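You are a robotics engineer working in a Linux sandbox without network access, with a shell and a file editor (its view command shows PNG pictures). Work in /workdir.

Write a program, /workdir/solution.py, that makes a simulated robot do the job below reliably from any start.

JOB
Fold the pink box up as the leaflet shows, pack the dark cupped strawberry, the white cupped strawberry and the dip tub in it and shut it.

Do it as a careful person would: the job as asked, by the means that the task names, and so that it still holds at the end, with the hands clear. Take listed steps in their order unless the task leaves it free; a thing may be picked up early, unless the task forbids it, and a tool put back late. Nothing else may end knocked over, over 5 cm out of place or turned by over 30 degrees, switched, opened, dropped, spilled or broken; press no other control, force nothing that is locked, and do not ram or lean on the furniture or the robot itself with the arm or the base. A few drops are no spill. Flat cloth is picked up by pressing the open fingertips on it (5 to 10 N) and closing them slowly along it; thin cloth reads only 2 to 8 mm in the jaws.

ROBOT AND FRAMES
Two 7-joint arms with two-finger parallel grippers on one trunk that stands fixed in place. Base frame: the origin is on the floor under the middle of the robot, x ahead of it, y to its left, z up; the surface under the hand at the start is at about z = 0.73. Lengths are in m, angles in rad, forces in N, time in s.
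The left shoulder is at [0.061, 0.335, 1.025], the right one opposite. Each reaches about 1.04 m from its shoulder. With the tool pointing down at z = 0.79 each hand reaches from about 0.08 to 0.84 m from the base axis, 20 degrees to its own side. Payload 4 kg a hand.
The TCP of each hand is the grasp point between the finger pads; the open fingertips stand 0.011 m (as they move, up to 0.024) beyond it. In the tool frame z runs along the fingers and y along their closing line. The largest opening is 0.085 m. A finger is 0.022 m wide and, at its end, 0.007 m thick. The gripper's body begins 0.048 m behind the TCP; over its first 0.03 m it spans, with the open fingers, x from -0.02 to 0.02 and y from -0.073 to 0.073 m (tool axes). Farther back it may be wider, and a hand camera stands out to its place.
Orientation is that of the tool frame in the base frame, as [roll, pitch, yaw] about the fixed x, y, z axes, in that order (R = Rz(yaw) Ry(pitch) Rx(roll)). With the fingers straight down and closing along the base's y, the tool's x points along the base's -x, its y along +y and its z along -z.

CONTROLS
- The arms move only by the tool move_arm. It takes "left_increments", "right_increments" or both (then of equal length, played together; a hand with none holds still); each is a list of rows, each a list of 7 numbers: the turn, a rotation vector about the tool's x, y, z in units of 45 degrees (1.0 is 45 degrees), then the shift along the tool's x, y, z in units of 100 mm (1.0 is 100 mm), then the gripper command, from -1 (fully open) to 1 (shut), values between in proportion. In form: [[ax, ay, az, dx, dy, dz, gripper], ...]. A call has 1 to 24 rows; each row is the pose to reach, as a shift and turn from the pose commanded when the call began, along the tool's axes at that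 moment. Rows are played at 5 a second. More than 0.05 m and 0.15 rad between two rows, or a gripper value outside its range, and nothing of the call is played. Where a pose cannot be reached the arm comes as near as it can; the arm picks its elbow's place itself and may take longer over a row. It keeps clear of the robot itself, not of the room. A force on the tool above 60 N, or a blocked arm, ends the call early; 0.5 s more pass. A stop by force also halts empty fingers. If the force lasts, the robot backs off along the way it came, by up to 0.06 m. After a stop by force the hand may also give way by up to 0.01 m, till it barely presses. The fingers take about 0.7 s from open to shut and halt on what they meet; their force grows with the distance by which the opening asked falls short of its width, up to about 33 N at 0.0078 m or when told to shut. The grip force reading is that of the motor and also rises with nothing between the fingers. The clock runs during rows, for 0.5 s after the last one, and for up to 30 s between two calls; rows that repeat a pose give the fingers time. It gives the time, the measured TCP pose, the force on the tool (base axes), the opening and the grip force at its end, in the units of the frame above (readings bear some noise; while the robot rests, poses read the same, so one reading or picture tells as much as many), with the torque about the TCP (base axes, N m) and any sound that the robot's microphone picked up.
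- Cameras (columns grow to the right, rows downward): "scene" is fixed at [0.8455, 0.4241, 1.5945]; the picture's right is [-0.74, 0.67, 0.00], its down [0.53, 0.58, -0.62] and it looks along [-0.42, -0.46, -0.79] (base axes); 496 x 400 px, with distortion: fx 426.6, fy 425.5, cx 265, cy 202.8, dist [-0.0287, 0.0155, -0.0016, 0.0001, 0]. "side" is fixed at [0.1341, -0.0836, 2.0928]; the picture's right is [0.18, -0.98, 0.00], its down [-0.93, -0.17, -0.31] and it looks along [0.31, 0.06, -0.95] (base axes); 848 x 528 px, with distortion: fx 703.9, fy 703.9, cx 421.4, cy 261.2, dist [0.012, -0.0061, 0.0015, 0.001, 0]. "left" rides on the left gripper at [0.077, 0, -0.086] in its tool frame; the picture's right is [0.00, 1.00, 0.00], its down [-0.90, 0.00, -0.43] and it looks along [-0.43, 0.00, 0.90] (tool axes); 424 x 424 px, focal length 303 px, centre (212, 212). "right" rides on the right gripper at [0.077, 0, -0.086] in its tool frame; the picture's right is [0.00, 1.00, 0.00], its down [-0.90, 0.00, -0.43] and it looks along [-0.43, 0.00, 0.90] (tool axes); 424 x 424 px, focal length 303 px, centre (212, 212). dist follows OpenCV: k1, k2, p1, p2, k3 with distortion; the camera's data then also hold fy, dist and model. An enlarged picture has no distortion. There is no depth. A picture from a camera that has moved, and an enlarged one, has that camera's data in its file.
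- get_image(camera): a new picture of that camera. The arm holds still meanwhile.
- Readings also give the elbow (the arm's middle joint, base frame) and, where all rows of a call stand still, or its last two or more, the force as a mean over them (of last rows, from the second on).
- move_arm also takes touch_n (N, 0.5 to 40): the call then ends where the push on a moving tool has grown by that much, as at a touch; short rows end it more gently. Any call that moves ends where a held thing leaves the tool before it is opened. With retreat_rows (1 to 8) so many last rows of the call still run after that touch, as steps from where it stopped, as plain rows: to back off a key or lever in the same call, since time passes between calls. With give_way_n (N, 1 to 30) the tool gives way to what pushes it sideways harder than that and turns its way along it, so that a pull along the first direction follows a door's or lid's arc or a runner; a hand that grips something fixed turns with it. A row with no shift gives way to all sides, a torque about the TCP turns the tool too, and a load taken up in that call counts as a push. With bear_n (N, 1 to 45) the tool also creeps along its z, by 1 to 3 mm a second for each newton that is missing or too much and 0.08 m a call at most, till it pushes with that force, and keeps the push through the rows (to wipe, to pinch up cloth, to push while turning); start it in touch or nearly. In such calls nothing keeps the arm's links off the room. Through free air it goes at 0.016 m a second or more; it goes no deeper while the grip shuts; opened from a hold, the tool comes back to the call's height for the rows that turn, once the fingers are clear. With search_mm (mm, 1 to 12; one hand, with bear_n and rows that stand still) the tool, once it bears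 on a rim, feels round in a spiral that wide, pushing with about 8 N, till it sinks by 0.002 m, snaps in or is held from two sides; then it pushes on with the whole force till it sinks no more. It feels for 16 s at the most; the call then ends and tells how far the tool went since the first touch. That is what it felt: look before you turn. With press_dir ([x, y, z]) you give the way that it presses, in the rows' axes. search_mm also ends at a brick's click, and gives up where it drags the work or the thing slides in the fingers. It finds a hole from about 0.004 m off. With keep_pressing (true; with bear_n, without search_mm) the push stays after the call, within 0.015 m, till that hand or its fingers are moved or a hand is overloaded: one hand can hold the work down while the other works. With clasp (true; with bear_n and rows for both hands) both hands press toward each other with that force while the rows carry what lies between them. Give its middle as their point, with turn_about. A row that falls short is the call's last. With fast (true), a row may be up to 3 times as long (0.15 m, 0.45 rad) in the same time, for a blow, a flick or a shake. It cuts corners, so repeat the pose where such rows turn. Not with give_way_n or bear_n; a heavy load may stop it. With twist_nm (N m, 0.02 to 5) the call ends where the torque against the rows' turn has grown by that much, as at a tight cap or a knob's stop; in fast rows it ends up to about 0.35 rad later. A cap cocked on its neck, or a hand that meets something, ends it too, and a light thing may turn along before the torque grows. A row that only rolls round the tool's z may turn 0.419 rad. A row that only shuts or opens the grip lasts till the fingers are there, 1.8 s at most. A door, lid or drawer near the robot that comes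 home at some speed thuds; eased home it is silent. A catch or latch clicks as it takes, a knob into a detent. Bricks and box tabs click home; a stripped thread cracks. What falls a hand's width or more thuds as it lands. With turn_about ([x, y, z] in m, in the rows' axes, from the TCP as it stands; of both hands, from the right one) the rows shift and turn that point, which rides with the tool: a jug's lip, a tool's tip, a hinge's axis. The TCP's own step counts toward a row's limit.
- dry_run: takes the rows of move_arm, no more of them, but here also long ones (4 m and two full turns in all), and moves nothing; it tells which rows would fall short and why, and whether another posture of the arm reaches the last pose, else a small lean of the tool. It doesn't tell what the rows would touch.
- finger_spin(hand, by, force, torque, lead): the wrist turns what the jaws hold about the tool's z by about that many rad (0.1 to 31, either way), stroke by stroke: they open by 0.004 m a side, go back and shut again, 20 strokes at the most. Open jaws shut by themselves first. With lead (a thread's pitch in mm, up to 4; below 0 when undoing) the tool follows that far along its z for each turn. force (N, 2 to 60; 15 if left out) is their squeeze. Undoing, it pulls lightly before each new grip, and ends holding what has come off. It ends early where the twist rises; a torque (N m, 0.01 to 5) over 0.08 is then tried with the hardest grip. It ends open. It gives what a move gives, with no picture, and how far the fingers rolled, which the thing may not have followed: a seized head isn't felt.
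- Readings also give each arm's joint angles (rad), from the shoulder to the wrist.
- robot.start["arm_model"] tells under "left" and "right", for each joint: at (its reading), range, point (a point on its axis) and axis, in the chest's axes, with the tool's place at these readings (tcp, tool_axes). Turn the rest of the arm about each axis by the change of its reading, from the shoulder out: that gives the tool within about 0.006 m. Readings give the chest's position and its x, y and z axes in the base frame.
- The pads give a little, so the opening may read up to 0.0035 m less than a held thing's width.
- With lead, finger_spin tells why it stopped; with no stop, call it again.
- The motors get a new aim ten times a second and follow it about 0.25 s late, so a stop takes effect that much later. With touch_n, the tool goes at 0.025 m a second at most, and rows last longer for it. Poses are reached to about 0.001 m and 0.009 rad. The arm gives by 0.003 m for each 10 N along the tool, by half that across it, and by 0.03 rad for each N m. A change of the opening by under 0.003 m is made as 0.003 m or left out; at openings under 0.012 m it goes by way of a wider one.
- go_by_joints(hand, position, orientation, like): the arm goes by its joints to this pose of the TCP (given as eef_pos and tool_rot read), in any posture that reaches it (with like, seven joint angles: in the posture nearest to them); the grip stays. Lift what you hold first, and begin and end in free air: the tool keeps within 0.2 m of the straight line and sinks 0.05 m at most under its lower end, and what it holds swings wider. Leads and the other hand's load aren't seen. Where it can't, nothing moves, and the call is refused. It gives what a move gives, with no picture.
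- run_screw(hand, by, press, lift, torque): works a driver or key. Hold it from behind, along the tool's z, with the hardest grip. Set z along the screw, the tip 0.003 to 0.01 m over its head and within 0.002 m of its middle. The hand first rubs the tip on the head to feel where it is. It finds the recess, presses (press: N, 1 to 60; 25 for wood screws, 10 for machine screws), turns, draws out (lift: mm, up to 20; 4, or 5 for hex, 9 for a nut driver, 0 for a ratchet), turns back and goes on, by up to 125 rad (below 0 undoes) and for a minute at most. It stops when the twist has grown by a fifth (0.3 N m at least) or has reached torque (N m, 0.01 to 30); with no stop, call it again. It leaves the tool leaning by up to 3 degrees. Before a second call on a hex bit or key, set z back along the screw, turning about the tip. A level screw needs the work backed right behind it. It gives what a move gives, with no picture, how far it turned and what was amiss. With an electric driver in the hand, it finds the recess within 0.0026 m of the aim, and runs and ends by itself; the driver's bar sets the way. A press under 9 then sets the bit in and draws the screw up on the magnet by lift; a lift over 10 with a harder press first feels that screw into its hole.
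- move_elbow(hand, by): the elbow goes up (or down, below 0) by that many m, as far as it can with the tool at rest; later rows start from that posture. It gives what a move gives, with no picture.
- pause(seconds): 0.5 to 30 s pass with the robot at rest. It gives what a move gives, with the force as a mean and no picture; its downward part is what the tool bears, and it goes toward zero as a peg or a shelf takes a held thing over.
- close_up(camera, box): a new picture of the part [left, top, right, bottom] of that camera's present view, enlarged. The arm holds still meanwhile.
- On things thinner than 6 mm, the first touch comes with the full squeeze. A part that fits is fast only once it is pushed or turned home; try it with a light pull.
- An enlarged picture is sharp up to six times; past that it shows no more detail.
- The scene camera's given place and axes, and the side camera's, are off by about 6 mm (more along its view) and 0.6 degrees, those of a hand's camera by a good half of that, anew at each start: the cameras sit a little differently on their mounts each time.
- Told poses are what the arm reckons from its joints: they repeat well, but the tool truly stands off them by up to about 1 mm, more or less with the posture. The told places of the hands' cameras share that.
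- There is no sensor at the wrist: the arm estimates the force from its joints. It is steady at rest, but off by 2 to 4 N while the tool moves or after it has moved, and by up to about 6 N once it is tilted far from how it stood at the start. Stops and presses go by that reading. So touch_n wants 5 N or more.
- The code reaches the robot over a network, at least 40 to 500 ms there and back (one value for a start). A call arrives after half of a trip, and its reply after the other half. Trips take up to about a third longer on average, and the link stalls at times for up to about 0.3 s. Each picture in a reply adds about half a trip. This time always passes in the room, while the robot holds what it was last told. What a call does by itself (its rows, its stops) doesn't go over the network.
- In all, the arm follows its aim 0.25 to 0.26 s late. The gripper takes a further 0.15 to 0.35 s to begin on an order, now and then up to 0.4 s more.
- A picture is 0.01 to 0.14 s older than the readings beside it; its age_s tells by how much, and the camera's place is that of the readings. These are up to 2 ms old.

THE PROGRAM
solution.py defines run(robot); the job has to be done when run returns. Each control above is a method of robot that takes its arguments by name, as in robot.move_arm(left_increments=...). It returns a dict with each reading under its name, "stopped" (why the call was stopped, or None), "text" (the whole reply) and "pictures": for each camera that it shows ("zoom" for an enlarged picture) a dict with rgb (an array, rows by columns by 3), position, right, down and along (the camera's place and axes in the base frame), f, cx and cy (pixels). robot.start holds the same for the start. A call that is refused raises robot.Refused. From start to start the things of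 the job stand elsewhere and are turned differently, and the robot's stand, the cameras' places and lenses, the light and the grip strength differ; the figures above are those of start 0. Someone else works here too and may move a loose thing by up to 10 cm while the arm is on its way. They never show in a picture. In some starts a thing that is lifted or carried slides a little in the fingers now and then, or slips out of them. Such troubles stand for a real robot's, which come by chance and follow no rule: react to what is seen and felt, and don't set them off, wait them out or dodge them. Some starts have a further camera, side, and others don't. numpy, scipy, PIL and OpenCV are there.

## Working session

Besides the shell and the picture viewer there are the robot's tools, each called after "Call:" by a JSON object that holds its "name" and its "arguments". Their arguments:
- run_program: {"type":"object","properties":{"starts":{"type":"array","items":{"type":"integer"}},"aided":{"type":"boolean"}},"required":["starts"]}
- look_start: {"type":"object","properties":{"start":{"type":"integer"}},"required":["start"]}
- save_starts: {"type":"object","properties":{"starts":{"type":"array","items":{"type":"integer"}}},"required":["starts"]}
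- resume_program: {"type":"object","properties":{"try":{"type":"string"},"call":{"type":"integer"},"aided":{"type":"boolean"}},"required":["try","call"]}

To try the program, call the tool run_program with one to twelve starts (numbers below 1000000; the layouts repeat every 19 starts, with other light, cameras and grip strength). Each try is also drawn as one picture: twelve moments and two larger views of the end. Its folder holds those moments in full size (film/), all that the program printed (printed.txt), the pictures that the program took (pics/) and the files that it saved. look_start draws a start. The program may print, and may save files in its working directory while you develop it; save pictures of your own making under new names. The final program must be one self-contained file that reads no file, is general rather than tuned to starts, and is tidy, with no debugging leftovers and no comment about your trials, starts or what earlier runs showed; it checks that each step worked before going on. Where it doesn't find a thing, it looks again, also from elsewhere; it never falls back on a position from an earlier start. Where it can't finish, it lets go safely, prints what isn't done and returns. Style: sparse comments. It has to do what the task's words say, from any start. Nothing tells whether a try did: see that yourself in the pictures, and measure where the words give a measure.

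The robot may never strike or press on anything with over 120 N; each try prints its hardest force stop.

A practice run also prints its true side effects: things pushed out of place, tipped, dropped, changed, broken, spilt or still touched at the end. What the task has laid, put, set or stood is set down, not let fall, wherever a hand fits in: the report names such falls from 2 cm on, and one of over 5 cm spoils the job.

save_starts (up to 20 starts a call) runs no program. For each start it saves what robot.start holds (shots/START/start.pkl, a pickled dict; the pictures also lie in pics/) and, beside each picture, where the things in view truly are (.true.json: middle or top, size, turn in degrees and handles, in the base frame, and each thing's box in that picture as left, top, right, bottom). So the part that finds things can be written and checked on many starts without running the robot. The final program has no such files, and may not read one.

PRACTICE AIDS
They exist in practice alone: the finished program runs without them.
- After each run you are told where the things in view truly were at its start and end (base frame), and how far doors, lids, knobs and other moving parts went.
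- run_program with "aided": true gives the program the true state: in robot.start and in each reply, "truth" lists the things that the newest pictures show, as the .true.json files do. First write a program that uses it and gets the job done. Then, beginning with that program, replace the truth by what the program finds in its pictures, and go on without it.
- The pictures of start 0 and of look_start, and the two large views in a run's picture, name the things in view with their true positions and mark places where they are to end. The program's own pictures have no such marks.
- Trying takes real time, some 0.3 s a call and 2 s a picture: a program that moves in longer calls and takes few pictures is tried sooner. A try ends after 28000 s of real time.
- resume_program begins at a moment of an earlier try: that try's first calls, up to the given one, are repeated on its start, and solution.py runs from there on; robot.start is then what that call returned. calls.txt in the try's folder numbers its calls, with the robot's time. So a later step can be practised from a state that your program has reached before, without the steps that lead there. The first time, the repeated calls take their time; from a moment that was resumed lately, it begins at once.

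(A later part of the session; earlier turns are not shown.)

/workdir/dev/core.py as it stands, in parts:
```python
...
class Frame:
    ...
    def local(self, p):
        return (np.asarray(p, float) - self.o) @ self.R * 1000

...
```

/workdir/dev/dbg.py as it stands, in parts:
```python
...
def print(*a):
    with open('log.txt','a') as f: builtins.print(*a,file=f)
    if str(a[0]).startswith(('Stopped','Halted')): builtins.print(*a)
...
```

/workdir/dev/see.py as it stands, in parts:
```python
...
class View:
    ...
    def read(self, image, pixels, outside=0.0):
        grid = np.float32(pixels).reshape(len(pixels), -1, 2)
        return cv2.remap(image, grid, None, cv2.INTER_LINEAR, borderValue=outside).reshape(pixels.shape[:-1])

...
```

```bash
cd /workdir; cat dev/job.py dev/dbg.py
```

```text
ROOM = Frame(0, 0, 0)
OTHER = {'left': 'right', 'right': 'left'}
# Places to look from: u, v, heading of the camera, height.
BEHIND, BEFORE, OVER_LID, OVER_BOX = (0, 130, 450, 210), (0, -110, 270, 210), (0, 290, 450, 210), (0, -30, 270, 210)
SURVEY = ((520, -270, 270, 280), (520, -270, 340, 280), (420, -250, 230, 280), (600, -200, 300, 260), (450, -380, 270, 280))
# Name, finder, width, height of the fingertips on it, place in the box.
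THINGS = (('the dark strawberry', find_berries, 41.6, 10, (50, 14)),
          ('the white strawberry', find_berries, 41.6, 10, (-50, 14)),
          ('the dip tub', find_tubs, 48, 14, (0, -12)))


class Job:
    def __init__(self, robot):
        self.robot, self.arms = robot, Arms(robot)
        self.box, self.angles, self.held_at = None, {}, None
        self.mounts = {h: np.zeros(6) for h in HANDS}

    def tries(self, what, count=4):
        yield from range(count)
        raise Stuck(what)

    def attempt(self, move, *args):
        """Runs a move; if it is halted, opens the fingers a little and draws the working hands up."""
        arms = self.arms
        try:
            return move(*args) or False
        except Halt as why:
            print('Halted:', why)
            free = [h for h in HANDS if h not in arms.pressing]
            arms.move(**{h: [(*arms.aim[h][:2], min(85, arms.opening(h) + 12 * (arms.last[h + '_gripper_force'] > 3)))] for h in free})
            arms.move(step=10, **{h: [(arms.aim[h][0] + (0, 0, 0.03), *arms.aim[h][1:])] for h in free})
            return None

    def view(self, h, frame, spot):
        u, v, head, z = spot
        self.arms.go(min(z + 40, 230), **{h: frame.pose((u, v, z), head, w=85)})
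        return View(self.robot.get_image(camera=h)['pictures'][h], self.mounts[h])

    def park(self, h):
        self.arms.go(260, **{h: ROOM.pose((420, 420, 290), 420, w=85) if h == 'left' else ROOM.pose((420, -300, 280), 300, w=85)})

    def find_blank(self):
        """Finds the flat blank, and with it how each hand's camera sits on its mount."""
        views = [View(picture) for picture in self.robot.start['pictures'].values()]
        spots = {'left': ((0, -80, 270, 160), (0, 230, 270, 200), (0, 230, 450, 140)),
                 'right': ((0, 90, 430, 160), (0, -100, 430, 200), (0, -110, 270, 140))}
        self.box = search(views, Frame(0.48, 0.03, 0), {}, 220, range(-48, 49, 8))
        self.park('right')
        for h in HANDS:
            for _ in self.tries('the blank is not found'):
                self.mounts[h][:] = 0
                views = [self.view(h, self.box, spot) for spot in spots[h]]
                rough = search(views, self.box, {}, 112, range(-24, 25, 8))
                self.box, _, share = fit(views, rough, {}, mounts=[self.mounts[h]], spans=(16, 8, 4, 3))
                self.report('cal', share)
                if share > 0.5:
                    break
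                views = [views[-1], View(self.robot.get_image(camera='scene')['pictures']['scene'])]
                self.box = search(views, Frame(0.48, 0.03, 0), {}, 220, range(-48, 49, 8))
            if h == 'left':
                self.arms.go(200, left=self.box.pose((0, 330, 210), 450, w=85))

    def look(self, h, spot, expect={}):
        """Finds the box anew, and measures the creases that are expected to have new angles."""
        for n in self.tries('the box is not found again'):
            view = self.view(h, self.box, spot + vec(0, 0, 0, 25 * n))
            expected = {**self.angles, **expect}
            fits = [measure(view, place, expected, expect)
                    for place in (self.box, search([view], self.box, expected, 112, range(-24, 25, 8)))]
            box, angles, share = max(fits, key=lambda found: found[2])
            moved = apart(box, self.box)
            if share > 0.35:
                self.box, self.angles = box, angles
            self.report('look', share, expect)
            if share > 0.45 and moved < 25:
                return view

    def steady(self, h, at, lean, spot, expect={}):
        """Has h hold the card down at a place, which the other hand checks from spot."""
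        for _ in self.tries('the box cannot be held down'):
            if h not in self.arms.pressing or np.linalg.norm(self.box.local(self.held_at)[:2] - at) > 8:
                let_go(self.arms)
                self.look(OTHER[h], spot, expect)
                if self.attempt(hold, self.arms, self.box, h, at, 90 if h == 'left' else 270, lean) is None:
                    let_go(self.arms)
                    continue
                self.held_at = self.box.world((*at, 0))
                self.report('hold', self.box.R.T @ self.arms.force(h))
            self.look(OTHER[h], spot, expect)
            if np.linalg.norm(self.box.local(self.held_at)[:2] - at) <= 8:
                return

    def crease(self, name, rests, held, hinge, out, length, head, bend, push):
        """Bends a flat panel so far that it springs back to the first of the angles in rests."""
        self.steady('right', *held)
        for n in self.tries(f'the {name} does not stay up'):
            flat = self.angles.get(name, 0) < 18
            self.attempt(raise_panel, self.arms, self.box, 'left', hinge, out, length, head, bend, flat * (push + n))
            self.steady('right', *held, rests)
            if self.angles[name] > rests[name] - 9:
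                return

    def raise_sides(self):
        for su, side in SIDES.items():
            rests = {side + ' side': 90, side + ' back ear': -35, side + ' front ear': -35}
            self.crease(side + ' side', rests, ((su * 15, -40), (0, -25), BEHIND), (su * 91.5, 35), (su, 0), 49.3, 90, 171, 11)

    def turn_ears(self):
        for h, sv, end, held in (('left', 1, 'back', ((0, -40), (0, -25), BEHIND)), ('right', -1, 'front', ((0, 32), (0, 25), BEFORE))):
            self.steady(OTHER[h], *held)
            for su in (sv, -sv):
                side, ear = SIDES[su] + ' side', f'{SIDES[su]} {end} ear'
                for _ in self.tries(f'the {ear} does not stay in'):
                    self.attempt(turn_ear, self.arms, self.box, h, su, sv, 180 - sv * 90, -75)
                    self.steady(OTHER[h], *held, {side: 84, ear: 90})
                    if self.angles[ear] > 60:
                        break
        for su in (1, -1):
            side = SIDES[su] + ' side'
            for n in self.tries(f'the {side} does not stand upright'):
                self.attempt(nudge_side, self.arms, self.box, 'right', su, 2 * n)
                self.steady('left', *held, {side: 91})
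                if self.angles[side] > 87:
                    break

    def lock_front(self):
        held = ('left', (0, 32), (0, 25), BEFORE)
        for n in self.tries('the front wall does not stay up'):
            self.attempt(raise_front, self.arms, self.box, 'right', 6 + n)
            self.steady(*held, {'front': 45})
            if self.angles['front'] > 35:
                break
        for _ in self.tries('the front wall does not lock', 3):
            self.attempt(roll_front, self.arms, self.box, 'right')
            home = self.attempt(press_rim, self.arms, self.box, 'right') or self.attempt(press_rim, self.arms, self.box, 'right')
            self.angles.update(rim=90 * home, inner=89 * home)
            self.steady(*held, {'front': 89})
            if home and self.angles['front'] > 80:
                break

    def crease_lid(self):
        for su, side in SIDES.items():
            wing = side + ' wing'
            self.crease(wing, {wing: 48}, ((15, 160), (0, -22), OVER_LID), (su * 87, 225), (su, 0), 41.5, 90, 102, 13)
        self.crease('flap', {'flap': 88}, ((-25, 190), (-10, -22), OVER_LID), (40, 269), (0, 1), 40, 360, 158, 13)

    def open_lid(self):
        held = ('right', (0, -35), (0, -25))
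        self.steady(*held, (0, 200, 450, 210))
        for _ in self.tries('the lid does not stay up', 3):
            if self.angles.get('back', 0) < 6:
                self.attempt(lift_lid, self.arms, self.box, 'left')
            self.attempt(raise_lid, self.arms, self.box, 'left')
            self.steady(*held, (0, 300, 450, 270), {'back': 45, 'lid': 16})
            if self.angles['back'] > 33:
                break
        let_go(self.arms)
        self.park('left')

    def inside(self, thing):
        return (abs(self.box.local(thing.o)[:2]) < (90, 72)).all()

    def hover(self, finder, width):
        """Brings the open hand over the next thing, looking again till the thing lies where it was seen."""
        for spot in SURVEY:
            found = [t for t in finder(self.view('right', ROOM, spot), Frame(spot[0] / 1000, spot[1] / 1000, 0), 200) if not self.inside(t)]
            for _ in range(3):
                if not found:
                    break
                thing = found[0]
                middle = bearing(thing.o - SHOULDER['right']) - 55
                thing = Frame(thing.x, thing.y, middle if finder is find_tubs else (thing.yaw - middle + 90) % 180 - 90 + middle)
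                found = sorted(finder(self.view('right', thing, (-25, 0, 0, 90)), thing, 45), key=lambda t: apart(t, thing))
                self.report('item', found, thing)
                if found and apart(found[0], thing) < 10:
                    twist = 0 if finder is find_tubs else (found[0].yaw - thing.yaw + 90) % 180 - 90
                    return Frame(found[0].x, found[0].y, thing.yaw + twist)

    def carry(self, thing, width, z, place):
        arms = self.arms

        def at(frame, point, w):
            return (*in_reach('right', frame.pose(point, 0, w=width))[:2], w)

        arms.move(right=[at(thing, (0, 0, 60), width + 16)] * 2)
        arms.lower('right', at(thing, (0, 0, z), width + 16))
        arms.move(right=[at(thing, (0, 0, z), width - 5)])
        if abs(arms.opening('right') - width) > 4:
            raise Halt('the grip does not fit')
        arms.go(80, carrying=True, right=at(self.box, (*place, 66), width - 5))
        arms.move(step=10, carrying=True, right=[at(self.box, (*place, z + 16), width - 5)])
        arms.move(touch_n=6, carrying=True, right=[at(self.box, (*place, z - 2), width - 5)])
        self.report('set', arms.tip('right', self.box), arms.opening('right'), arms.force('right'))
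        p, R, _ = arms.aim['right']
        arms.move(right=[(p, R, width + 12)])
        arms.move(step=15, right=[(p + (0, 0, 0.07), R, width + 12)])

    def pack(self):
        self.look('right', OVER_BOX)
        for i, (name, finder, width, z, place) in enumerate(THINGS):
            for _ in self.tries(name + ' is not in the box'):
                thing = self.hover(finder, width)
                if thing:
                    self.attempt(self.carry, thing, width, z, place)
                view = self.look('right', OVER_BOX)
                packed = [t for t in finder(view, self.box, 80) if self.inside(t)]
                self.report('packed', [self.box.local(t.o)[:2] for t in packed])
                if len(packed) >= sum(t[1] is finder for t in THINGS[:i + 1]):
                    break

    def shut(self):
        arms, spot = self.arms, (0, -90, 270, 210)
        for _ in self.tries('the wings are not tucked in', 3):
            arms.go(250, right=self.box.pose((-130, -60, 250), 340))
            self.attempt(tuck_wings, arms, self.box, self.angles['back'], self.angles['lid'])
            arms.go(250, left=self.box.pose((130, 200, 250), 380))
            self.angles.update({'left wing': 89, 'right wing': 89})
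            self.look('right', spot, {'back': 90, 'lid': 60})
            if self.angles['back'] + self.angles['lid'] > 135:
                break
        for _ in self.tries('the lid is not shut', 3):
            self.attempt(shut_lid, arms, self.box)
            self.look('left', (0, 230, 450, 170), {'lid': 90})
            if self.angles['lid'] > 86:
                break

    def report(self, *args):
        pass


def run(robot):
    job = Job(robot)
    steps = [('find the blank', job.find_blank), ('raise the sides', job.raise_sides), ('turn the ears in', job.turn_ears),
             ('lock the front wall', job.lock_front), ('crease wings and flap', job.crease_lid), ('raise the lid', job.open_lid),
             ('pack the box', job.pack), ('shut the box', job.shut)]
    try:
        while steps:
            steps[0][1]()
            steps.pop(0)
    except (Stuck, Halt, robot.Refused) as why:
        print(f'Stopped: {why}. Not done: {", ".join(name for name, _ in steps)}.')
    let_go(job.arms)
    for h in HANDS:
        job.park(h)


import pickle, builtins
from PIL import Image
np.set_printoptions(precision=1, suppress=True, linewidth=170)
def print(*a):
    with open('log.txt','a') as f: builtins.print(*a,file=f)
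    if str(a[0]).startswith(('Stopped','Halted')): builtins.print(*a)
KNOWN=('stops so far','time','left','right','chest')
def _note(self):
    for l in self.last['text'].split('\n'):
        if (not l.startswith(KNOWN) or 'hand' in l[:12]) and 'hardest press' not in l: print('   >>',self.last['time'],l[:110])
Arms.note=_note
PIV={'pink box back wall':(0,76.5),'pink box front wall':(0,-76.5),'pink box left side':(-91.5,0),'pink box right side':(91.5,0)}
def true_box(truth,prev=None):
    A=[];Bq=[]
    th={t['name']:t for t in truth}
    for n,q in PIV.items():
        if n in th: A.append(q); Bq.append(th[n]['pivot'][:2])
    if 'pink box' in th: A.append((0,0)); Bq.append(th['pink box']['centre'][:2])
    for n,q in (('pink box lid',125.8),('pink box lid flap',269)):
        if n in th and abs(th[n]['pivot'][2]-0.7315)<0.002: A.append((0,q)); Bq.append(th[n]['pivot'][:2])
    if len(A)<2: return prev
    A=np.array(A)/1000;Bq=np.array(Bq); a=A-A.mean(0); b=Bq-Bq.mean(0)
    yaw=np.arctan2((a[:,0]*b[:,1]-a[:,1]*b[:,0]).sum(),(a*b).sum())
    c=Bq.mean(0)-turn(z=np.degrees(yaw))[:2,:2]@A.mean(0)
    return Frame(c[0],c[1],np.degrees(yaw))
def snap(): pass
NAMES={'front wall':'front','wall top':'rim','inner wall':'inner','back wall':'back','lid flap':'flap','left lid wing':'left wing','right lid wing':'right wing'}
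def short(n): return ''.join(w[0] for w in n.split()) if ' ' in n else n
LAST={}; NV=[0]
_view=Job.view
def view_(self,h,frame,spot):
    get=self.robot.get_image
    class R:
        def get_image(_,camera):
            r=get(camera=camera); LAST['truth']=r.get('truth'); NV[0]+=1
            pickle.dump(dict(pic=dict(r['pictures'][camera]),hand=h,truth=r.get('truth'),mount=self.mounts[h].copy(),angles=dict(self.angles),box=self.box and (self.box.x,self.box.y,self.box.yaw),time=r.get('time')),open(f'v{NV[0]:03d}.pkl','wb'))
            return r
    robot=self.robot; self.robot=R()
    try: return _view(self,h,frame,spot)
    finally: self.robot=robot
Job.view=view_
def report_(self,what,*a):
    T=LAST.get('truth') or []; head=f"{self.arms.last['time']:.0f} v{NV[0]} {what}"
    if what in('look','cal'):
        tb=true_box(T); ta={NAMES.get(t['name'][9:],t['name'][9:]):t['now'] for t in T if 'now' in t}
        e=np.r_[tb.local(self.box.o)[:2],self.box.yaw-tb.yaw] if tb else ''
        ex=a[1] if len(a)>1 else {}
        mv=np.r_[LAST['b'].local(self.box.o)[:2],self.box.yaw-LAST['b'].yaw] if 'b' in LAST else np.zeros(3); LAST['b']=self.box
        print(head,f'{a[0]:.2f}',f'MOVED {mv}' if abs(mv).max()>5 else '','err',e,' '.join(f"{short(n)}={self.angles.get(n,0):.0f}/{ta.get(n,np.nan):.0f}" for n in PANELS if n in ex or abs(ta.get(n,self.angles.get(n,0))-self.angles.get(n,0))>4))
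    elif what=='item':
        things=[t for t in T if 'straw' in t['name'] or 'dip' in t['name']]
        for f in a[0][:1]:
            if things:
                t=min(things,key=lambda t:np.linalg.norm(f.o[:2]-t['centre'][:2])); print(head,t['name'],'err',f.local(t['centre'])[:2],round((f.yaw-t['yaw'])%180-90),'step',round(apart(f,a[1]),1))
            else: print(head,f.o*1000,round(f.yaw),'step',round(apart(f,a[1]),1))
        if not a[0]: print(head,'none')
    else: print(head,*a)
Job.report=report_
_go=Arms.go
def go_(self,*a,**k):
    _go(self,*a,**k)
    for h in HANDS:
        if h in k and np.linalg.norm(self.pose(h)[0]-self.aim[h][0])>0.0018: print('   trim',h,(self.pose(h)[0]-self.aim[h][0])*1000)
Arms.go=go_
```

```bash
cd /workdir; cat dev/see.py dev/item.py dev/off.py dev/mont.py; cat /tmp/e.py; ls runs | tail -12; ls shots
```

```text
def band(v0, v1, half0, half1=None):
    half1 = half1 or half0
    return [(-half0, v0), (half0, v0), (half1, v1), (-half1, v1)]


# The blank as it lies flat: name -> (parent, a point on the crease, direction away from it, outline).
PANELS = {
    'base': (None, (0, 0), (0, 1), band(-76.5, 76.5, 91.5)),
    'front': ('base', (0, -76.5), (0, -1), band(-76.5, -125.7, 93)),
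    'rim': ('front', (0, -125.7), (0, -1), band(-125.7, -132.4, 89.5)),
    'inner': ('rim', (0, -132.4), (0, -1), band(-132.4, -180.5, 89, 86)),
    'back': ('base', (0, 76.5), (0, 1), band(76.5, 125.8, 91.5)),
    'lid': ('back', (0, 125.8), (0, 1), band(125.8, 269, 87)),
    'flap': ('lid', (0, 269), (0, 1), band(269, 309, 81.5, 70.5)),
}
SIDES = {-1: 'left', 1: 'right'}
for su, name in SIDES.items():
    PANELS[name + ' side'] = ('base', (su * 91.5, 0), (su, 0), (band(-73.2, 73.2, 24.65) + vec(116.15, 0)) * (su, 1))
    for sv, end, ear in ((-1, 133.2, ' front ear'), (1, 129.7, ' back ear')):
        outline = vec((94.5, 73.2), (139.3, 73.2), (139.3, end - 19), (129.3, end), (94.5, end))
        PANELS[name + ear] = (name + ' side', (0, sv * 73.2), (0, sv), outline * (su, sv))
    outline = vec((87, 131), (95, 133), (102, 137), (110, 145), (118, 156), (128.5, 176), (128.5, 246), (87, 261))
    PANELS[name + ' wing'] = ('lid', (su * 87, 0), (su, 0), outline * (su, 1))


def faces(angles, eye):
    """Outlines (box frame) of the panels' faces that an eye sees, with the creases at these angles."""
    placed, outlines = {None: (np.eye(3), vec(0, 0, 1.5))}, []
    for name, (parent, crease, out, outline) in PANELS.items():
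        R, t = placed[parent]
        if angles.get(name):
            fold = turn(out[1] * angles[name], -out[0] * angles[name])
            R, t = R @ fold, t + R @ (np.eye(3) - fold)[:, :2] @ crease
        placed[name] = R, t
        points = np.asarray(outline) @ R[:, :2].T + t
        outlines.append(points + 1.5 * R[:, 2] * np.sign((eye - points[0]) @ R[:, 2]))
    return outlines


class View:
    """A picture, with the error of its camera's mount (mm, degrees; camera axes)."""

    def __init__(self, picture, mount=None):
        self.picture, self.mount = picture, np.zeros(6) if mount is None else mount
        self.eye = np.array(picture['position'])
        self.axes = np.array([picture[k] for k in ('right', 'down', 'along')])
        rgb = np.asarray(picture['rgb'], np.float32)
        self.red, self.light = rgb[..., 0] - rgb[..., 1], np.log(rgb.mean(2) + 8)
        r, g, b = np.moveaxis(np.log(cv2.GaussianBlur(rgb, (0, 0), 1.3) + 8), 2, 0)
        self.green, self.redness = np.log(rgb[..., 1] + 16), np.log((rgb[..., 0] + 16) / (rgb[..., 1] + 16))
        magenta, lit = (r + b) / 2 - g, g > np.log(45)
        magenta -= np.percentile(cv2.blur(magenta, (7, 7))[lit], 2)
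        # 1 on the pink card, -1 on the table, 0 on what may hide either.
        self.card = np.float32((magenta > 0.2) & (r > np.log(55))) - ((magenta < 0.06) & lit)

    def project(self, points):
        c = self.picture
        q = (points - self.eye) @ self.axes.T @ turn(*self.mount[3:]).T + self.mount[:3] / 1000
        x, y = np.moveaxis(q[..., :2] / np.maximum(q[..., 2:], 0.02), -1, 0)
        if c.get('dist') is not None:
            r2 = np.minimum(x * x + y * y, 1)
            x, y = vec(x, y) * (1 + r2 * (c['dist'][0] + r2 * c['dist'][1]))
        return np.stack([c['f'] * x + c['cx'], c.get('fy', c['f']) * y + c['cy']], -1) - 0.5

    def read(self, image, pixels, outside=0.0):
        grid = np.float32(pixels).reshape(len(pixels), -1, 2)
        return cv2.remap(image, grid, None, cv2.INTER_LINEAR, borderValue=outside).reshape(pixels.shape[:-1])

    def cover(self, box, angles):
        mask = np.zeros(self.card.shape, np.uint8)
        for outline in faces(angles, box.local(self.eye)):
            cv2.fillConvexPoly(mask, np.int32(self.project(box.world(outline)) * 16), 1, shift=4)
        return np.float32(cv2.morphologyEx(mask, cv2.MORPH_CLOSE, np.ones((5, 5))))

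    def mismatch(self, box, angles):
        """How many pixels show table where the model is, or card where it is not, away from its edge."""
        cover = cv2.blur(self.cover(box, angles), (5, 5))
        return np.sum((cover > 0.99) & (self.card < 0)) + np.sum((cover < 0.01) & (self.card > 0))

    def edges(self, box, angles, span):
        """Pairs points on the model's silhouette with the card's edge within span pixels."""
        outlines = faces(angles, box.local(self.eye))
        corners = np.concatenate(outlines)
        first = np.cumsum([0] + [len(o) for o in outlines])
        ends = np.concatenate([np.roll(np.arange(a, b), -1) for a, b in zip(first, first[1:])])
        mix = []
        for i, j in enumerate(ends):
            n = int(np.linalg.norm(corners[j] - corners[i]) / 7)
            mix += [np.bincount((i, j), (1 - t, t), len(corners)) for t in (np.arange(n) + 0.5) / max(n, 1)]
        mix = np.array(mix)
        at = self.project(box.world(mix @ corners))
        start = np.argmax((mix > 0) & (mix[:, ends] > 0), 1)
        along = self.project(box.world(corners[ends[start]])) - self.project(box.world(corners[start]))
        along /= np.linalg.norm(along, axis=1, keepdims=True) + 1e-9
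        cover = self.cover(box, angles)
        normal = along[:, ::-1] * (1, -1)
        side = self.read(cover, at - 2.5 * normal, np.nan) - self.read(cover, at + 2.5 * normal, np.nan)
        keep = np.abs(side) > 0.9
        mix, at, along, normal = mix[keep], at[keep], along[keep], normal[keep] * np.sign(side[keep, None])
        if not keep.any():
            return mix, at, normal, 0
        steps = np.arange(-span - 1, span + 1.1, 0.5)
        line = at[:, None] + steps[:, None] * normal[:, None]
        red = np.mean([self.read(self.red, line + k * along[:, None], np.nan) for k in range(-2, 3)], 0)
        drop = np.nan_to_num(red[:, :-4] - red[:, 4:])
        peak = np.argmax(drop, 1)
        weight = np.maximum(drop - drop.max(1, keepdims=True) / 2, 0) * (abs(np.arange(drop.shape[1]) - peak[:, None]) <= 3)
        found = at + normal * (weight @ steps[2:-2] / (weight.sum(1) + 1e-9))[:, None]
        good = (drop.max(1) > 8) & (self.read(self.card, found - 3 * normal) > 0.5) & (self.read(self.card, found + 3 * normal) < 0.5)
        return mix[good], found[good], normal[good], len(at)


def fit(views, box, angles, free=(), mounts=(), spans=(12, 6, 3)):
    """Fits the box's place, the free creases and the listed mounts to the card's edges.
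    Gives place, angles and the share of the silhouette that was found where it belongs."""
    def unpack(x):
        for i, mount in enumerate(mounts):
            mount[:] = x[3 + len(free) + 6 * i:][:6]
        return (Frame(box.x + x[0] / 1000, box.y + x[1] / 1000, box.yaw + x[2]),
                {**angles, **{name: angles.get(name, 0) + a for name, a in zip(free, x[3:])}})

    def misses(x):
        frame, now = unpack(x)
        gaps = [((view.project(frame.world(mix @ np.concatenate(faces(now, frame.local(view.eye))))) - found) * normal).sum(1)
                for view, (mix, found, normal, _) in zip(views, pairs)]
        return np.concatenate(gaps)

    def cost(x):
        gaps = misses(x) * 4 / span
        return np.r_[np.sign(gaps) * np.sqrt(np.log1p(gaps ** 2)) * span / 4, x / spread]

    spread = np.r_[30, 30, 10, [5] * len(free), [4, 4, 4, 0.4, 0.4, 0.4] * len(mounts)]
    x = np.concatenate([np.zeros(3 + len(free)), *mounts])
    for span in spans:
        pairs = [view.edges(*unpack(x), span) for view in views]
        x = least_squares(cost, x, x_scale=spread, max_nfev=12).x
    hits = np.split(np.abs(misses(x)) < 1.5, np.cumsum([len(p[0]) for p in pairs]))
    return (*unpack(x), min(hit.sum() / max(p[3], 40) for hit, p in zip(hits, pairs)))


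def search(views, around, angles, far, yaws):
    """The place within far mm and these turns where the model covers most card and least table."""
    points, chance = [], np.random.default_rng(0)
    for o in faces(angles, vec(0, 0, 1000)):
        for b, c in zip(o[1:], o[2:]):
            count = round(np.linalg.norm(np.cross(b - o[0], c - o[0])) / 400)
            points += list(chance.dirichlet((1, 1, 1), count) @ (o[0], b, c))
    for shifts, turns in ((np.arange(-far, far + 1, 14.0), yaws), (np.arange(-12, 13, 3.0), np.arange(-6, 7, 2))):
        grid = np.stack(np.meshgrid(shifts, shifts, [0]), -1).reshape(-1, 1, 3) / 1000
        frames = [Frame(around.x, around.y, around.yaw + a) for a in turns]
        score = np.array([sum(v.read(v.card, v.project(f.world(points) + grid)).sum(1) for v in views) for f in frames])
        i, j = np.unravel_index(np.argmax(score), score.shape)
        around = Frame(*(around.o + grid[j, 0])[:2], frames[i].yaw)
    return around


def measure(view, box, angles, names):
    """As fit, but first tries each named crease at all its angles, with a leaning to the one expected."""
    for name in names:
        def merit(a):
            return -view.mismatch(box, {**angles, name: a}) - 1.5 * abs(a - angles[name])

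        angles = {**angles, name: max(np.arange(-70 if 'ear' in name else 0, 111, 5.0), key=merit)}
    return fit([view], box, angles, list(names))


def blur(image, sigma):
    return cv2.GaussianBlur(image, (0, 0), sigma)


def shifted(image, x, y):
    return cv2.warpAffine(image, np.float32([[1, 0, -x], [0, 1, -y]]), image.shape[::-1], borderValue=np.nan)


def top_view(view, image, around, z, far):
    """The picture laid on the plane at height z, one pixel a millimetre."""
    steps = np.arange(-far, far + 1.0)
    return view.read(image, view.project(around.world(np.stack(np.meshgrid(steps, steps, [z]), -1)[:, :, 0])), np.nan)


def peak(score, around):
    row, column = np.unravel_index(np.argmax(np.nan_to_num(score)), score.shape)
    far = len(score) // 2
    return Frame(*around.world((column - far, row - far, 0))[:2], around.yaw), score[row, column], (row, column)


def find_tubs(view, around, far):
    """Finds the ring that is printed on the tub's plain lid."""
    light = blur(top_view(view, view.green, around, 35, far + 24), 0.8)
    inside, on, outside = np.array([[shifted(light, r * cosd(a), r * sind(a)) for a in range(0, 360, 15)] for r in (15.5, 18.5, 21.5)])
    rough = abs(inside - outside) + abs(inside - np.roll(inside, 1, 0))
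    tub, score, _ = peak(blur(np.clip((np.minimum(inside, outside) - on) / (rough + 0.03), -1, 1).mean(0), 0.6), around)
    return [tub] if score > 0.5 else []


def ovals(view, around, far, yaws):
    """How much of a cup's oval about each place is darker within than without, or of another tint."""
    light, red, card = (top_view(view, image, around, 18, far + 32) for image in (view.green, view.redness, view.card))
    light, body, ground, sign = blur(light, 0.8), blur(red, 2.5), blur(red, 1.2), np.where(blur(card, 1.5) > 0.5, -1.0, 1.0)

    def step(yaw, a):
        def at(image, r):
            return shifted(image, *(turn(z=yaw) @ ((26 + r) * cosd(a), (21 + r) * sind(a), 0))[:2])

        return np.clip(np.maximum((at(light, 2) - at(light, -2)) / 0.5, (at(body, -5) - at(ground, 3)) * at(sign, 5) / 0.2), 0, 1)

    return blur(np.max([np.mean([step(yaw, a) for a in range(0, 360, 15)], 0) for yaw in yaws], 0), 1)[32:-32, 32:-32]


def find_berries(view, around, far):
    """The cupped berries in sight, darkest first; each frame's x runs along its berry, across the stripes."""
    score, found = ovals(view, around, far, range(0, 180, 30)), []
    radius, tubs = np.hypot(*np.mgrid[-32:33, -32:33]), find_tubs(view, around, far + 20)
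    for _ in range(8):
        berry, best, (row, column) = peak(score, around)
        cv2.circle(score, (int(column), int(row)), 30, 0, -1)
        if not best > 0.58:
            break
        light, red = (blur(top_view(view, image, berry, 30, 32), 0.8) for image in (view.green, view.redness))
        slopes = [(dx + 1j * dy)[radius < 14] for dy, dx in (np.gradient(light / 4), np.gradient(red))]
        grain = sum((s * s / (abs(s * s) + 1e-4)).mean() for s in slopes) / 2
        if not abs(grain) > 0.19 or any(apart(tub, berry) < 32 for tub in tubs):
            continue
        berry = Frame(berry.x, berry.y, berry.yaw + np.angle(grain, deg=True) / 2)
        berry, best, _ = peak(ovals(view, berry, 8, [0]), berry)
        darkness = 5 * red[radius < 14].mean() - np.median(light[radius < 14]) + np.nanmedian(light[radius > 30])
        if best > 0.62:
            found.append((-darkness, len(found), berry))
    return [berry for *_, berry in sorted(found)]
# offline helpers
import pickle,glob,time,json
exec(open('/workdir/dev/core.py').read()); exec(open('/workdir/dev/see.py').read()); exec(open('/workdir/dev/item.py').read())
_d=open('/workdir/dev/dbg.py').read(); exec(_d[_d.index('PIV='):_d.index('def snap')])
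from PIL import Image
np.set_printoptions(precision=2,suppress=True,linewidth=170)
NAMES={'front wall':'front','wall top':'rim','inner wall':'inner','back wall':'back','lid flap':'flap','left lid wing':'left wing','right lid wing':'right wing'}
def true_angles(truth): return {NAMES.get(t['name'][9:],t['name'][9:]):t['now'] for t in truth if 'now' in t}
def err(b,t): return np.r_[t.local(b.o)[:2],(b.yaw-t.yaw+180)%360-180]
def draw(v,box,angles,span=3):
    im=np.array(v.picture['rgb']); im=cv2.resize(im,None,fx=2,fy=2)
    for o in faces(angles,box.local(v.eye)): cv2.polylines(im,[np.int32((v.project(box.world(o))*2+.5)*16)],True,(0,255,255),1,cv2.LINE_AA,4)
    for p in v.edges(box,angles,span)[1]: cv2.circle(im,tuple(np.int32(p*2+1)),2,(0,0,255),-1)
    return im
def mont(ims,cols,w=None):
    h0,w0=ims[0].shape[:2]; w=w or w0; h=h0*w//w0
    m=np.zeros((h*((len(ims)+cols-1)//cols),w*cols,3),np.uint8)
    for i,im in enumerate(ims): m[h*(i//cols):h*(i//cols+1),w*(i%cols):w*(i%cols+1)]=cv2.resize(im,(w,h),interpolation=cv2.INTER_AREA)
    Image.fromarray(m).save('/workdir/view/m.png')
import sys, numpy as np, cv2, glob
from PIL import Image
# usage: mont.py run cols width names...
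run=sorted(glob.glob('/workdir/runs/'+(sys.argv[1] if sys.argv[1]!='-' else '')+'*'))[-1]; cols=int(sys.argv[2]); W=int(sys.argv[3])
fs=[]
for n in sys.argv[4:]: fs+=sorted(glob.glob(f'{run}/{n}.png'))
ims=[]
for f in fs:
    im=np.array(Image.open(f).convert('RGB')); im=cv2.resize(im,(W,int(im.shape[0]*W/im.shape[1])),interpolation=cv2.INTER_AREA).copy()
    cv2.putText(im,f.split('/')[-1][:-4],(4,16),0,0.55,(255,255,0),2); ims.append(im)
H=max(i.shape[0] for i in ims); ims=[np.pad(i,((0,H-i.shape[0]),(0,0),(0,0))) for i in ims]
while len(ims)%cols: ims.append(ims[0]*0)
Image.fromarray(np.vstack([np.hstack(ims[r:r+cols]) for r in range(0,len(ims),cols)])).save('/workdir/view/m.png'); print(run,len(fs))
exec(open('/workdir/dev/off.py').read())
ims=[]
for s in range(19):
    st=pickle.load(open(f'shots/{s}/start.pkl','rb'))
    T={}
    for f in glob.glob(f'shots/{s}/**/*.true.json',recursive=True):
        j=json.load(open(f)); j=j if isinstance(j,list) else j.get('things',j)
        for t in j: T[t['name']]=t
    b=true_box(list(T.values()))
    v=View(st['pictures']['side' if 'side' in st['pictures'] else 'scene'])
    xs=np.arange(1000,100,-3.); ys=np.arange(600,-600,-3.)
    Y,X=np.meshgrid(ys,xs); P=np.stack([X/1000,Y/1000,X*0+.73],-1)
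    im=cv2.remap(np.array(v.picture['rgb']),np.float32(v.project(P)),None,cv2.INTER_LINEAR)
    for x in (300,500,700,900): cv2.line(im,(0,(1000-x)//3),(400,(1000-x)//3),(255,255,0),1)
    cv2.line(im,(200,0),(200,300),(255,255,0),1)
    cv2.putText(im,str(s),(5,25),0,.9,(0,0,255),2); ims.append(im)
    tr=T.get('order tray'); 
    L1=np.linalg.norm(b.world((-117,225,330))-SHOULDER['left']); L2=np.linalg.norm(b.world((210,25,410))-SHOULDER['left']); R1=np.linalg.norm(b.world((150,-90,340))-SHOULDER['right']); R2=np.linalg.norm(b.world((15,37,310))-SHOULDER['right'])
    print(s,np.r_[b.x*1000,b.y*1000,b.yaw].round(),'tray',b.local(tr['centre'])[:2].round(),round((tr['yaw']+90-b.yaw+90)%180-90),'L1 %.3f L2 %.3f R1 %.3f R2 %.3f'%(L1,L2,R1,R2))
mont(ims,5)
054_start107
054_start108
054_start109
054_start110
055_start0
055_start13
055_start2
055_start3
056_start13
056_start2
056_start3
056_start5
0
1
10
11
12
13
14
15
16
17
18
2
3
4
5
6
7
8
9
```

```bash
cd /workdir; python3 - <<'E'
s=open('/tmp/e.py').read()
s=s.replace("print(s,np.r_[b.x*1000,b.y*1000,b.yaw].round(),'tray',b.local(tr['centre'])[:2].round(),round((tr['yaw']+90-b.yaw+90)%180-90),","print(s,np.r_[b.x*1000,b.y*1000,b.yaw].round(),'tray',tr and b.local(tr['centre'])[:2].round(),tr and round((tr['yaw']+90-b.yaw+90)%180-90),[(n,b.local(t['centre'])[:2].round()) for n,t in T.items() if 'leaf' in n or 'stand' in n],")
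open('/tmp/e.py','w').write(s)
E
python3 /tmp/e.py; python3 - <<'E'
import glob,json
for s in (0,5):
  T={}
  for f in glob.glob(f'/workdir/shots/{s}/**/*.true.json',recursive=True):
    j=json.load(open(f)); j=j if isinstance(j,list) else j.get('things',j)
    for t in j: T[t['name']]=t
  for n,t in T.items():
    if not n.startswith('pink box '): print(s,n,{k:v for k,v in t.items() if k not in('name','box')})
E
```

```text
0 [491.  44.  12.] tray [  14. -330.] 43 [] L1 0.287 L2 0.678 R1 0.678 R2 0.605
1 [477.  69. -11.] tray [  28. -309.] -21 [] L1 0.347 L2 0.697 R1 0.618 R2 0.619
2 [351.  80.   2.] tray [  22. -399.] 3 [] L1 0.172 L2 0.559 R1 0.555 R2 0.545
3 [559.  74.  25.] tray [-160. -292.] 65 [] L1 0.317 L2 0.703 R1 0.779 R2 0.669
4 [474. -22. -13.] tray [  25. -274.] 28 [] L1 0.368 L2 0.739 R1 0.574 R2 0.556
5 [458.  55. -12.] tray [  23. -235.] 5 [] L1 0.334 L2 0.687 R1 0.592 R2 0.596
6 [388. 104.  -5.] tray [ 111. -329.] 3 [('box leaflet', array([345., 102.]))] L1 0.234 L2 0.595 R1 0.578 R2 0.587
7 [443.  76.  23.] tray [ -39. -347.] 71 [('box leaflet', array([325., -97.]))] L1 0.213 L2 0.597 R1 0.678 R2 0.591
8 [468.  20.  -1.] tray [  45. -290.] 46 [] L1 0.307 L2 0.692 R1 0.617 R2 0.576
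9 [466.  34.  22.] tray [  -7. -291.] -21 [] L1 0.255 L2 0.635 R1 0.672 R2 0.576
10 [410.  60.   5.] tray [  18. -315.] -14 [] L1 0.224 L2 0.613 R1 0.600 R2 0.564
11 [513. 109.  -2.] tray [  92. -325.] -2 [] L1 0.344 L2 0.704 R1 0.694 R2 0.671
12 [540.   7.  12.] tray None None [] L1 0.347 L2 0.737 R1 0.706 R2 0.618
13 [445. -84. -12.] tray [  -3. -270.] 3 [] L1 0.364 L2 0.748 R1 0.530 R2 0.496
14 [418. -70.  -3.] tray None None [] L1 0.308 L2 0.699 R1 0.532 R2 0.481
15 [476. 107.   4.] tray [ -75. -358.] 79 [] L1 0.284 L2 0.660 R1 0.678 R2 0.642
16 [509.  64. -12.] tray [  35. -369.] -60 [] L1 0.384 L2 0.729 R1 0.641 R2 0.639
17 [393. 123.  22.] tray [ -38. -311.] -26 [('box leaflet', array([ 352., -117.]))] L1 0.151 L2 0.541 R1 0.665 R2 0.598
18 [447. 103.  -1.] tray [ 141. -339.] 46 [] L1 0.274 L2 0.643 R1 0.639 R2 0.622
0 pink box {'centre': [0.491, 0.044, 0.731], 'size': [0.183, 0.153, 0.003], 'yaw': 12.0, 'tilt': 0, 'foot_top_z': [0.73, 0.733]}
0 dark cupped strawberry {'centre': [0.613, -0.218, 0.752], 'size': [0.042, 0.052, 0.037], 'yaw': 55.0, 'tilt': 0, 'foot_top_z': [0.734, 0.771]}
0 white cupped strawberry {'centre': [0.573, -0.275, 0.752], 'size': [0.042, 0.052, 0.037], 'yaw': 55.0, 'tilt': 0, 'foot_top_z': [0.734, 0.771]}
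0 dip tub {'centre': [0.533, -0.333, 0.749], 'size': [0.048, 0.048, 0.031], 'yaw': -35.0, 'tilt': 0, 'foot_top_z': [0.734, 0.765]}
0 order tray {'centre': [0.573, -0.276, 0.735], 'size': [0.09, 0.22, 0.011], 'yaw': -35.0, 'tilt': 0, 'foot_top_z': [0.73, 0.741]}
5 pink box {'centre': [0.458, 0.055, 0.731], 'size': [0.183, 0.153, 0.003], 'yaw': -12.0, 'tilt': 0, 'foot_top_z': [0.73, 0.733]}
5 dark cupped strawberry {'centre': [0.362, -0.172, 0.752], 'size': [0.042, 0.052, 0.037], 'yaw': 173.0, 'tilt': 0, 'foot_top_z': [0.734, 0.771]}
5 white cupped strawberry {'centre': [0.431, -0.181, 0.752], 'size': [0.042, 0.052, 0.037], 'yaw': 173.0, 'tilt': 0, 'foot_top_z': [0.734, 0.771]}
5 dip tub {'centre': [0.501, -0.189, 0.749], 'size': [0.048, 0.048, 0.031], 'yaw': 83.0, 'tilt': 0, 'foot_top_z': [0.734, 0.765]}
5 order tray {'centre': [0.431, -0.18, 0.735], 'size': [0.09, 0.22, 0.011], 'yaw': 83.0, 'tilt': 0, 'foot_top_z': [0.73, 0.741]}
```

View /workdir/view/m.png

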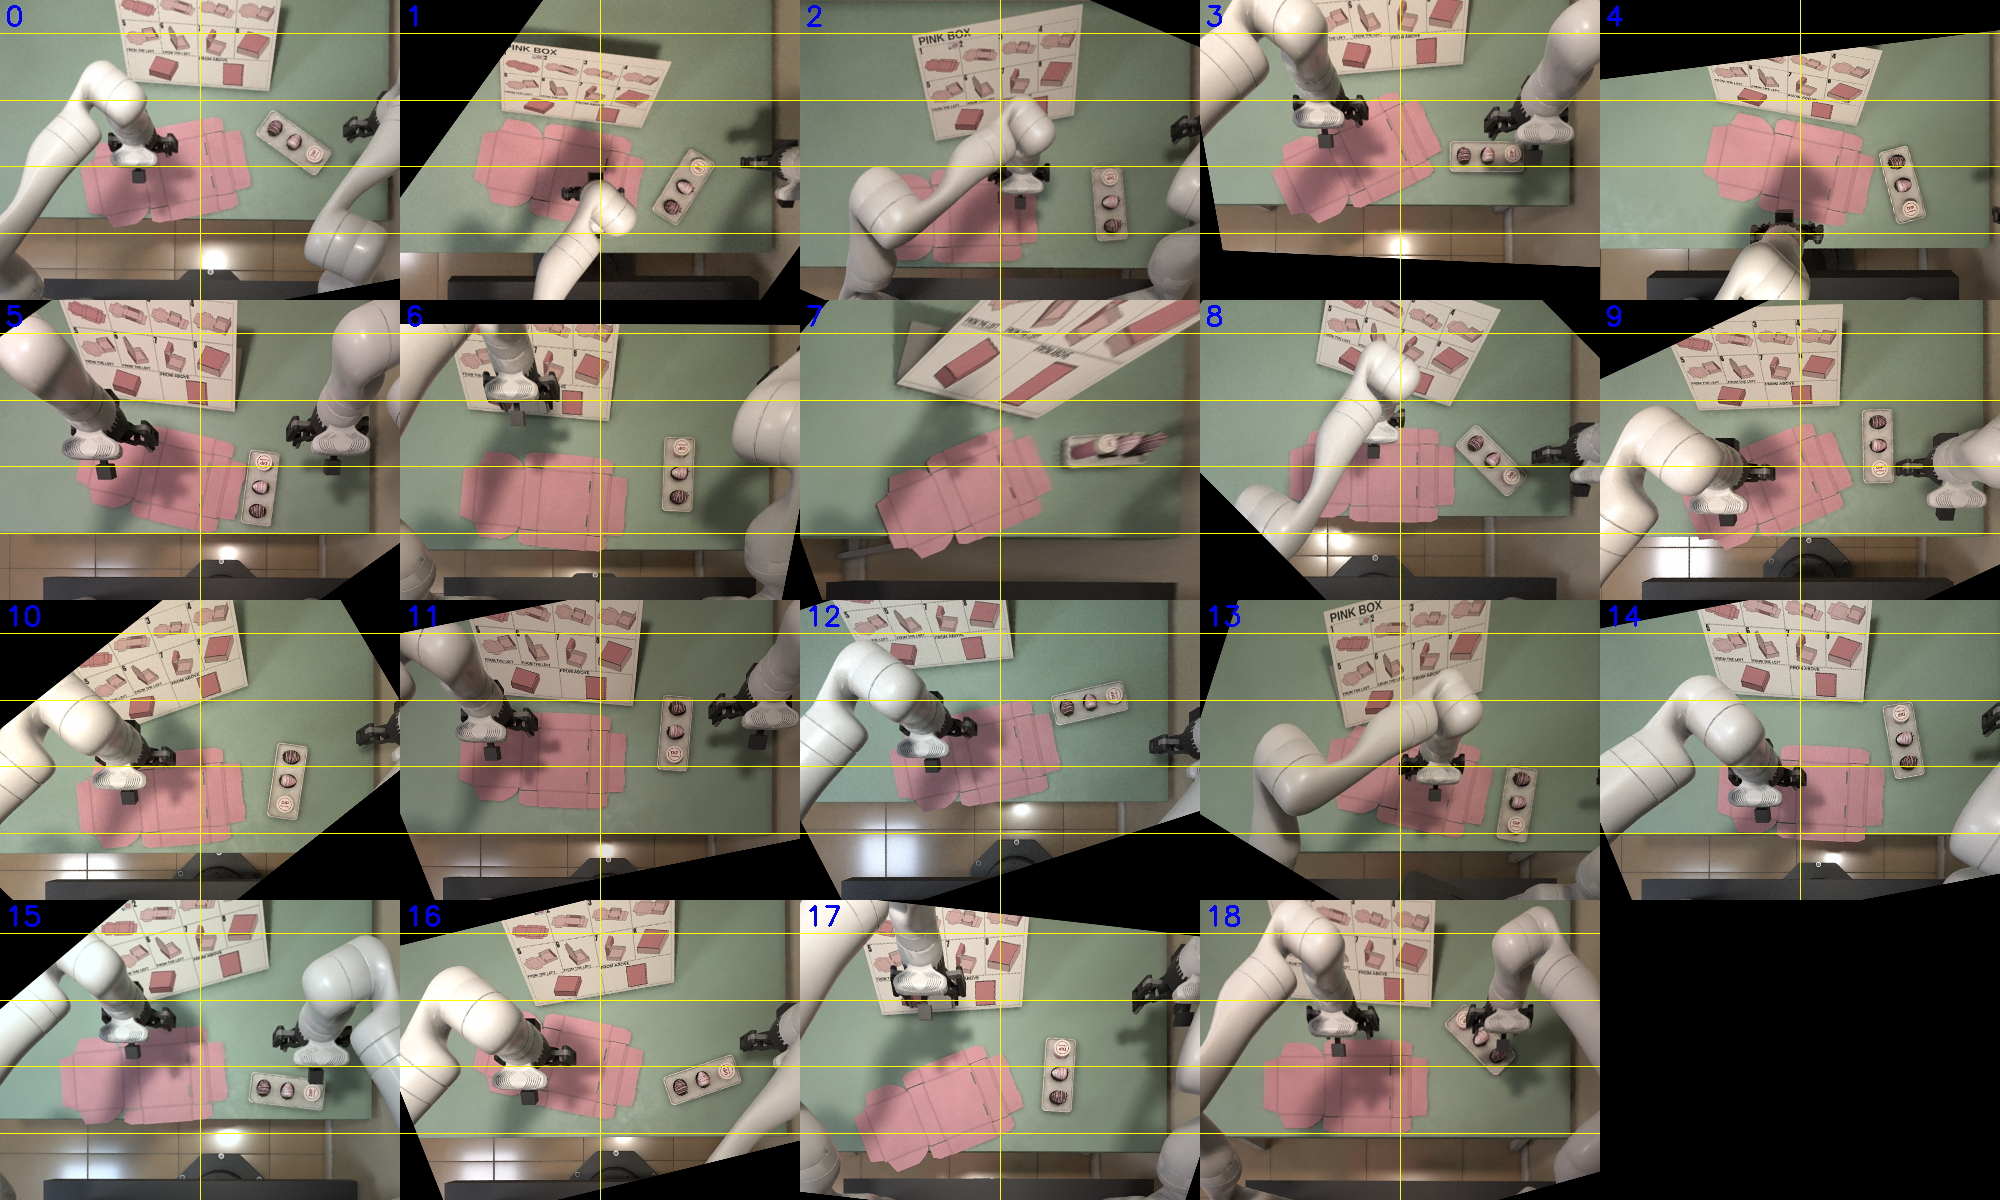

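```bash
cd /workdir; sed -E 's/  +/ /g; s/\[ /[/g' runs/056_start2/log.txt | cut -c1-150 | head -60; grep -nE "^ *(9[0-9]|10[0-9]|11[0-9])[ :.]" runs/056_start2/calls.txt | cut -c1-160 | head -30
```

```text
19 v3 cal 0.76 err [1.2 1.1 0.1] 
34 v6 cal 0.75 err [-0.7 0. -0. ] 
37 v7 look 0.93 err [1.2 0.6 0.2] 
47 v7 hold [-0.7 0.9 39.8]
48 v8 look 0.82 err [0.9 0.9 0.2] 
 edge 48.9 [-5.1 -0.8 6. ] [-102.9 34.9 3.2]
 lifted [-8.5 1.2 3.8] [-85.1 36.7 37.7]
 bent [1.4 1.4 1.1] [-31.9 34.5 11. ]
75 v9 look 0.81 err [1.4 1. 0.1] ls=21/19 lfe=-0/0 lbe=-32/0
 bent [-6.5 1.3 16.1] [-34.7 34.9 15.9]
93 v10 look 0.87 err [0.9 0.7 0.2] ls=94/94 lfe=-42/-43 lbe=-43/-43
97 v11 look 0.89 err [1. 0.5 -0. ] 
106 v11 hold [0.8 -0.3 39.4]
108 v12 look 0.86 err [1.1 0.3 -0. ] 
 edge 47.4 [2.2 0.6 3. ] [101.4 35.4 3.1]
 lifted [6. 1.9 2.7] [83.9 36.3 37.3]
 bent [0.7 0.9 2.4] [31.5 34.7 11.4]
134 v13 look 0.86 err [0.9 0.4 0.2] rs=22/18 rfe=-1/0 rbe=-29/0
 bent [4.9 0.8 11.8] [35.4 34.3 15.9]
152 v14 look 0.86 err [1. 0.7 -0. ] rs=91/91 rfe=-37/-38 rbe=-39/-38
156 v15 look 0.86 err [1.1 0.8 -0. ] 
165 v15 hold [-0.7 0.2 39.2]
166 v16 look 0.86 err [1.2 0.6 0.1] 
186 v17 look 0.84 err [1.1 0.7 0.2] rs=82/82 rbe=91/91
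 >> 200.6 stopped in row 4 (right hand): the force on the tool passed its limit at 60 N (the readings are from after the
Halted: stopped in row 4 (right hand): the force on the tool passed its limit at 60 N (the readings are from after the stop); the commanded pose is no
207 v18 look 0.81 MOVED [18.4 -9.6 -10.1] err [-0.1 0.7 -0.2] ls=94/94 lbe=-13/-13
211 v19 look 0.76 MOVED [-5.6 4.4 -0.2] err [0.9 0.6 0.1] ls=94/94 lbe=-13/-13
220 v19 hold [0.4 -0.2 40.8]
222 v20 look 0.80 err [0.6 0.6 0.1] ls=94/94 lbe=-13/-13
240 v21 look 0.79 MOVED [6.6 -5.2 -4. ] err [0.5 0.9 -0.1] ls=84/83 lbe=91/98
245 v22 look 0.89 err [-1.1 -0.3 0.1] lbe=91/98
255 v22 hold [-0.6 0.2 40.7]
256 v23 look 0.82 err [-1.1 -0.3 0.1] lbe=91/98
274 v24 look 0.81 err [-0.4 -0.2 0.1] ls=86/86 lfe=90/91 lbe=91/98
292 v25 look 0.80 err [-0.6 -0.3 -0. ] lbe=91/98 rs=84/84 rfe=90/90
300 v26 look 0.79 err [-0.9 -0.4 0. ] lbe=91/98 rs=91/92
308 v27 look 0.81 err [-0.6 -0.1 0.1] ls=91/92 lbe=91/98
 edge 101.9 [1.6 -4.4 7.8] [-0.1 -137.4 2.7]
345 v28 look 0.77 err [-0.6 0.5 0. ] front=47/43 rim=0/7 lbe=91/98
 down [1.5 2.2 2.2] [0.2 -64.6 3.9]
 pinch [1. 0.9 3.2] [0.1 -73.8 4.1] 9.2
 pinch [-2.6 0.3 1.5] [-0.6 -73.8 2.8] 9.2
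 pinch [-0.3 0.8 0.9] [0.1 -73. 3.7] 20.5
 >> 371.6 heard: click, click
 rim [-1.2 -4.1 29. ] [0.1 -70.3 50.9]
377 v29 look 0.71 err [-0.4 0.5 0. ] front=88/89 lbe=91/98
382 v30 look 0.94 err [1.3 1.2 0.1] 
393 v30 hold [-1.2 -0.4 40.6]
394 v31 look 0.85 err [1.7 1.2 0.2] lbe=91/98
 edge 41.3 [-3.7 -0.2 5.5] [-90.8 224.3 3.1]
 lifted [-10.3 3.3 2.3] [-78.6 224.6 29.3]
 >> 408.9 left hand out of reach, approached as far as the arm can: row 2 (row 2: joint 4 at its end (1 is at the should
Halted: out of reach, approached as far as the arm can: row 2 (row 2: joint 4 at its end (1 is at the shoulder); short by 0.011 m and 0.0 rad)
414 v32 look 0.87 err [1.4 1.3 0.2] lbe=91/98 lw=16/16
 edge 39.4 [-2.9 -0.4 6.5] [-88.9 224.6 3. ]
 lifted [-2.5 0.3 0.3] [-70.9 224.5 27.2]
 bent [-4.3 0. 3.4] [-62.1 224.5 33.6]
433 v33 look 0.84 err [1.5 1.4 0.2] lbe=91/98 lw=46/47
 >> 442.3 left hand out of reach, approached as far as the arm can: row 13 (row 13: joint 5, 7 at its end (1 is at the s
90:90 203.2 s move_arm
91:91 204.4 s move_arm
92:92 206.9 s move_arm
93:93 207.0 s get_image
94:94 209.4 s move_arm
95:95 211.1 s move_arm
96:96 211.2 s get_image
97:97 213.6 s move_arm
98:98 216.4 s move_arm
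99:99 218.2 s move_arm
100:100 219.4 s move_arm
101:101 220.4 s move_arm
102:102 221.9 s move_arm
103:103 222.0 s get_image
104:104 224.5 s move_arm
105:105 227.1 s move_arm
106:106 231.3 s move_arm
107:107 235.0 s pause
108:108 237.6 s move_arm
109:109 239.8 s move_arm
110:110 240.0 s get_image
111:111 242.3 s move_arm
112:112 245.3 s move_arm
113:113 245.4 s get_image
114:114 247.7 s move_arm
115:115 250.5 s move_arm
116:116 252.4 s move_arm
117:117 253.6 s move_arm
118:118 254.6 s move_arm
119:119 256.1 s move_arm
```

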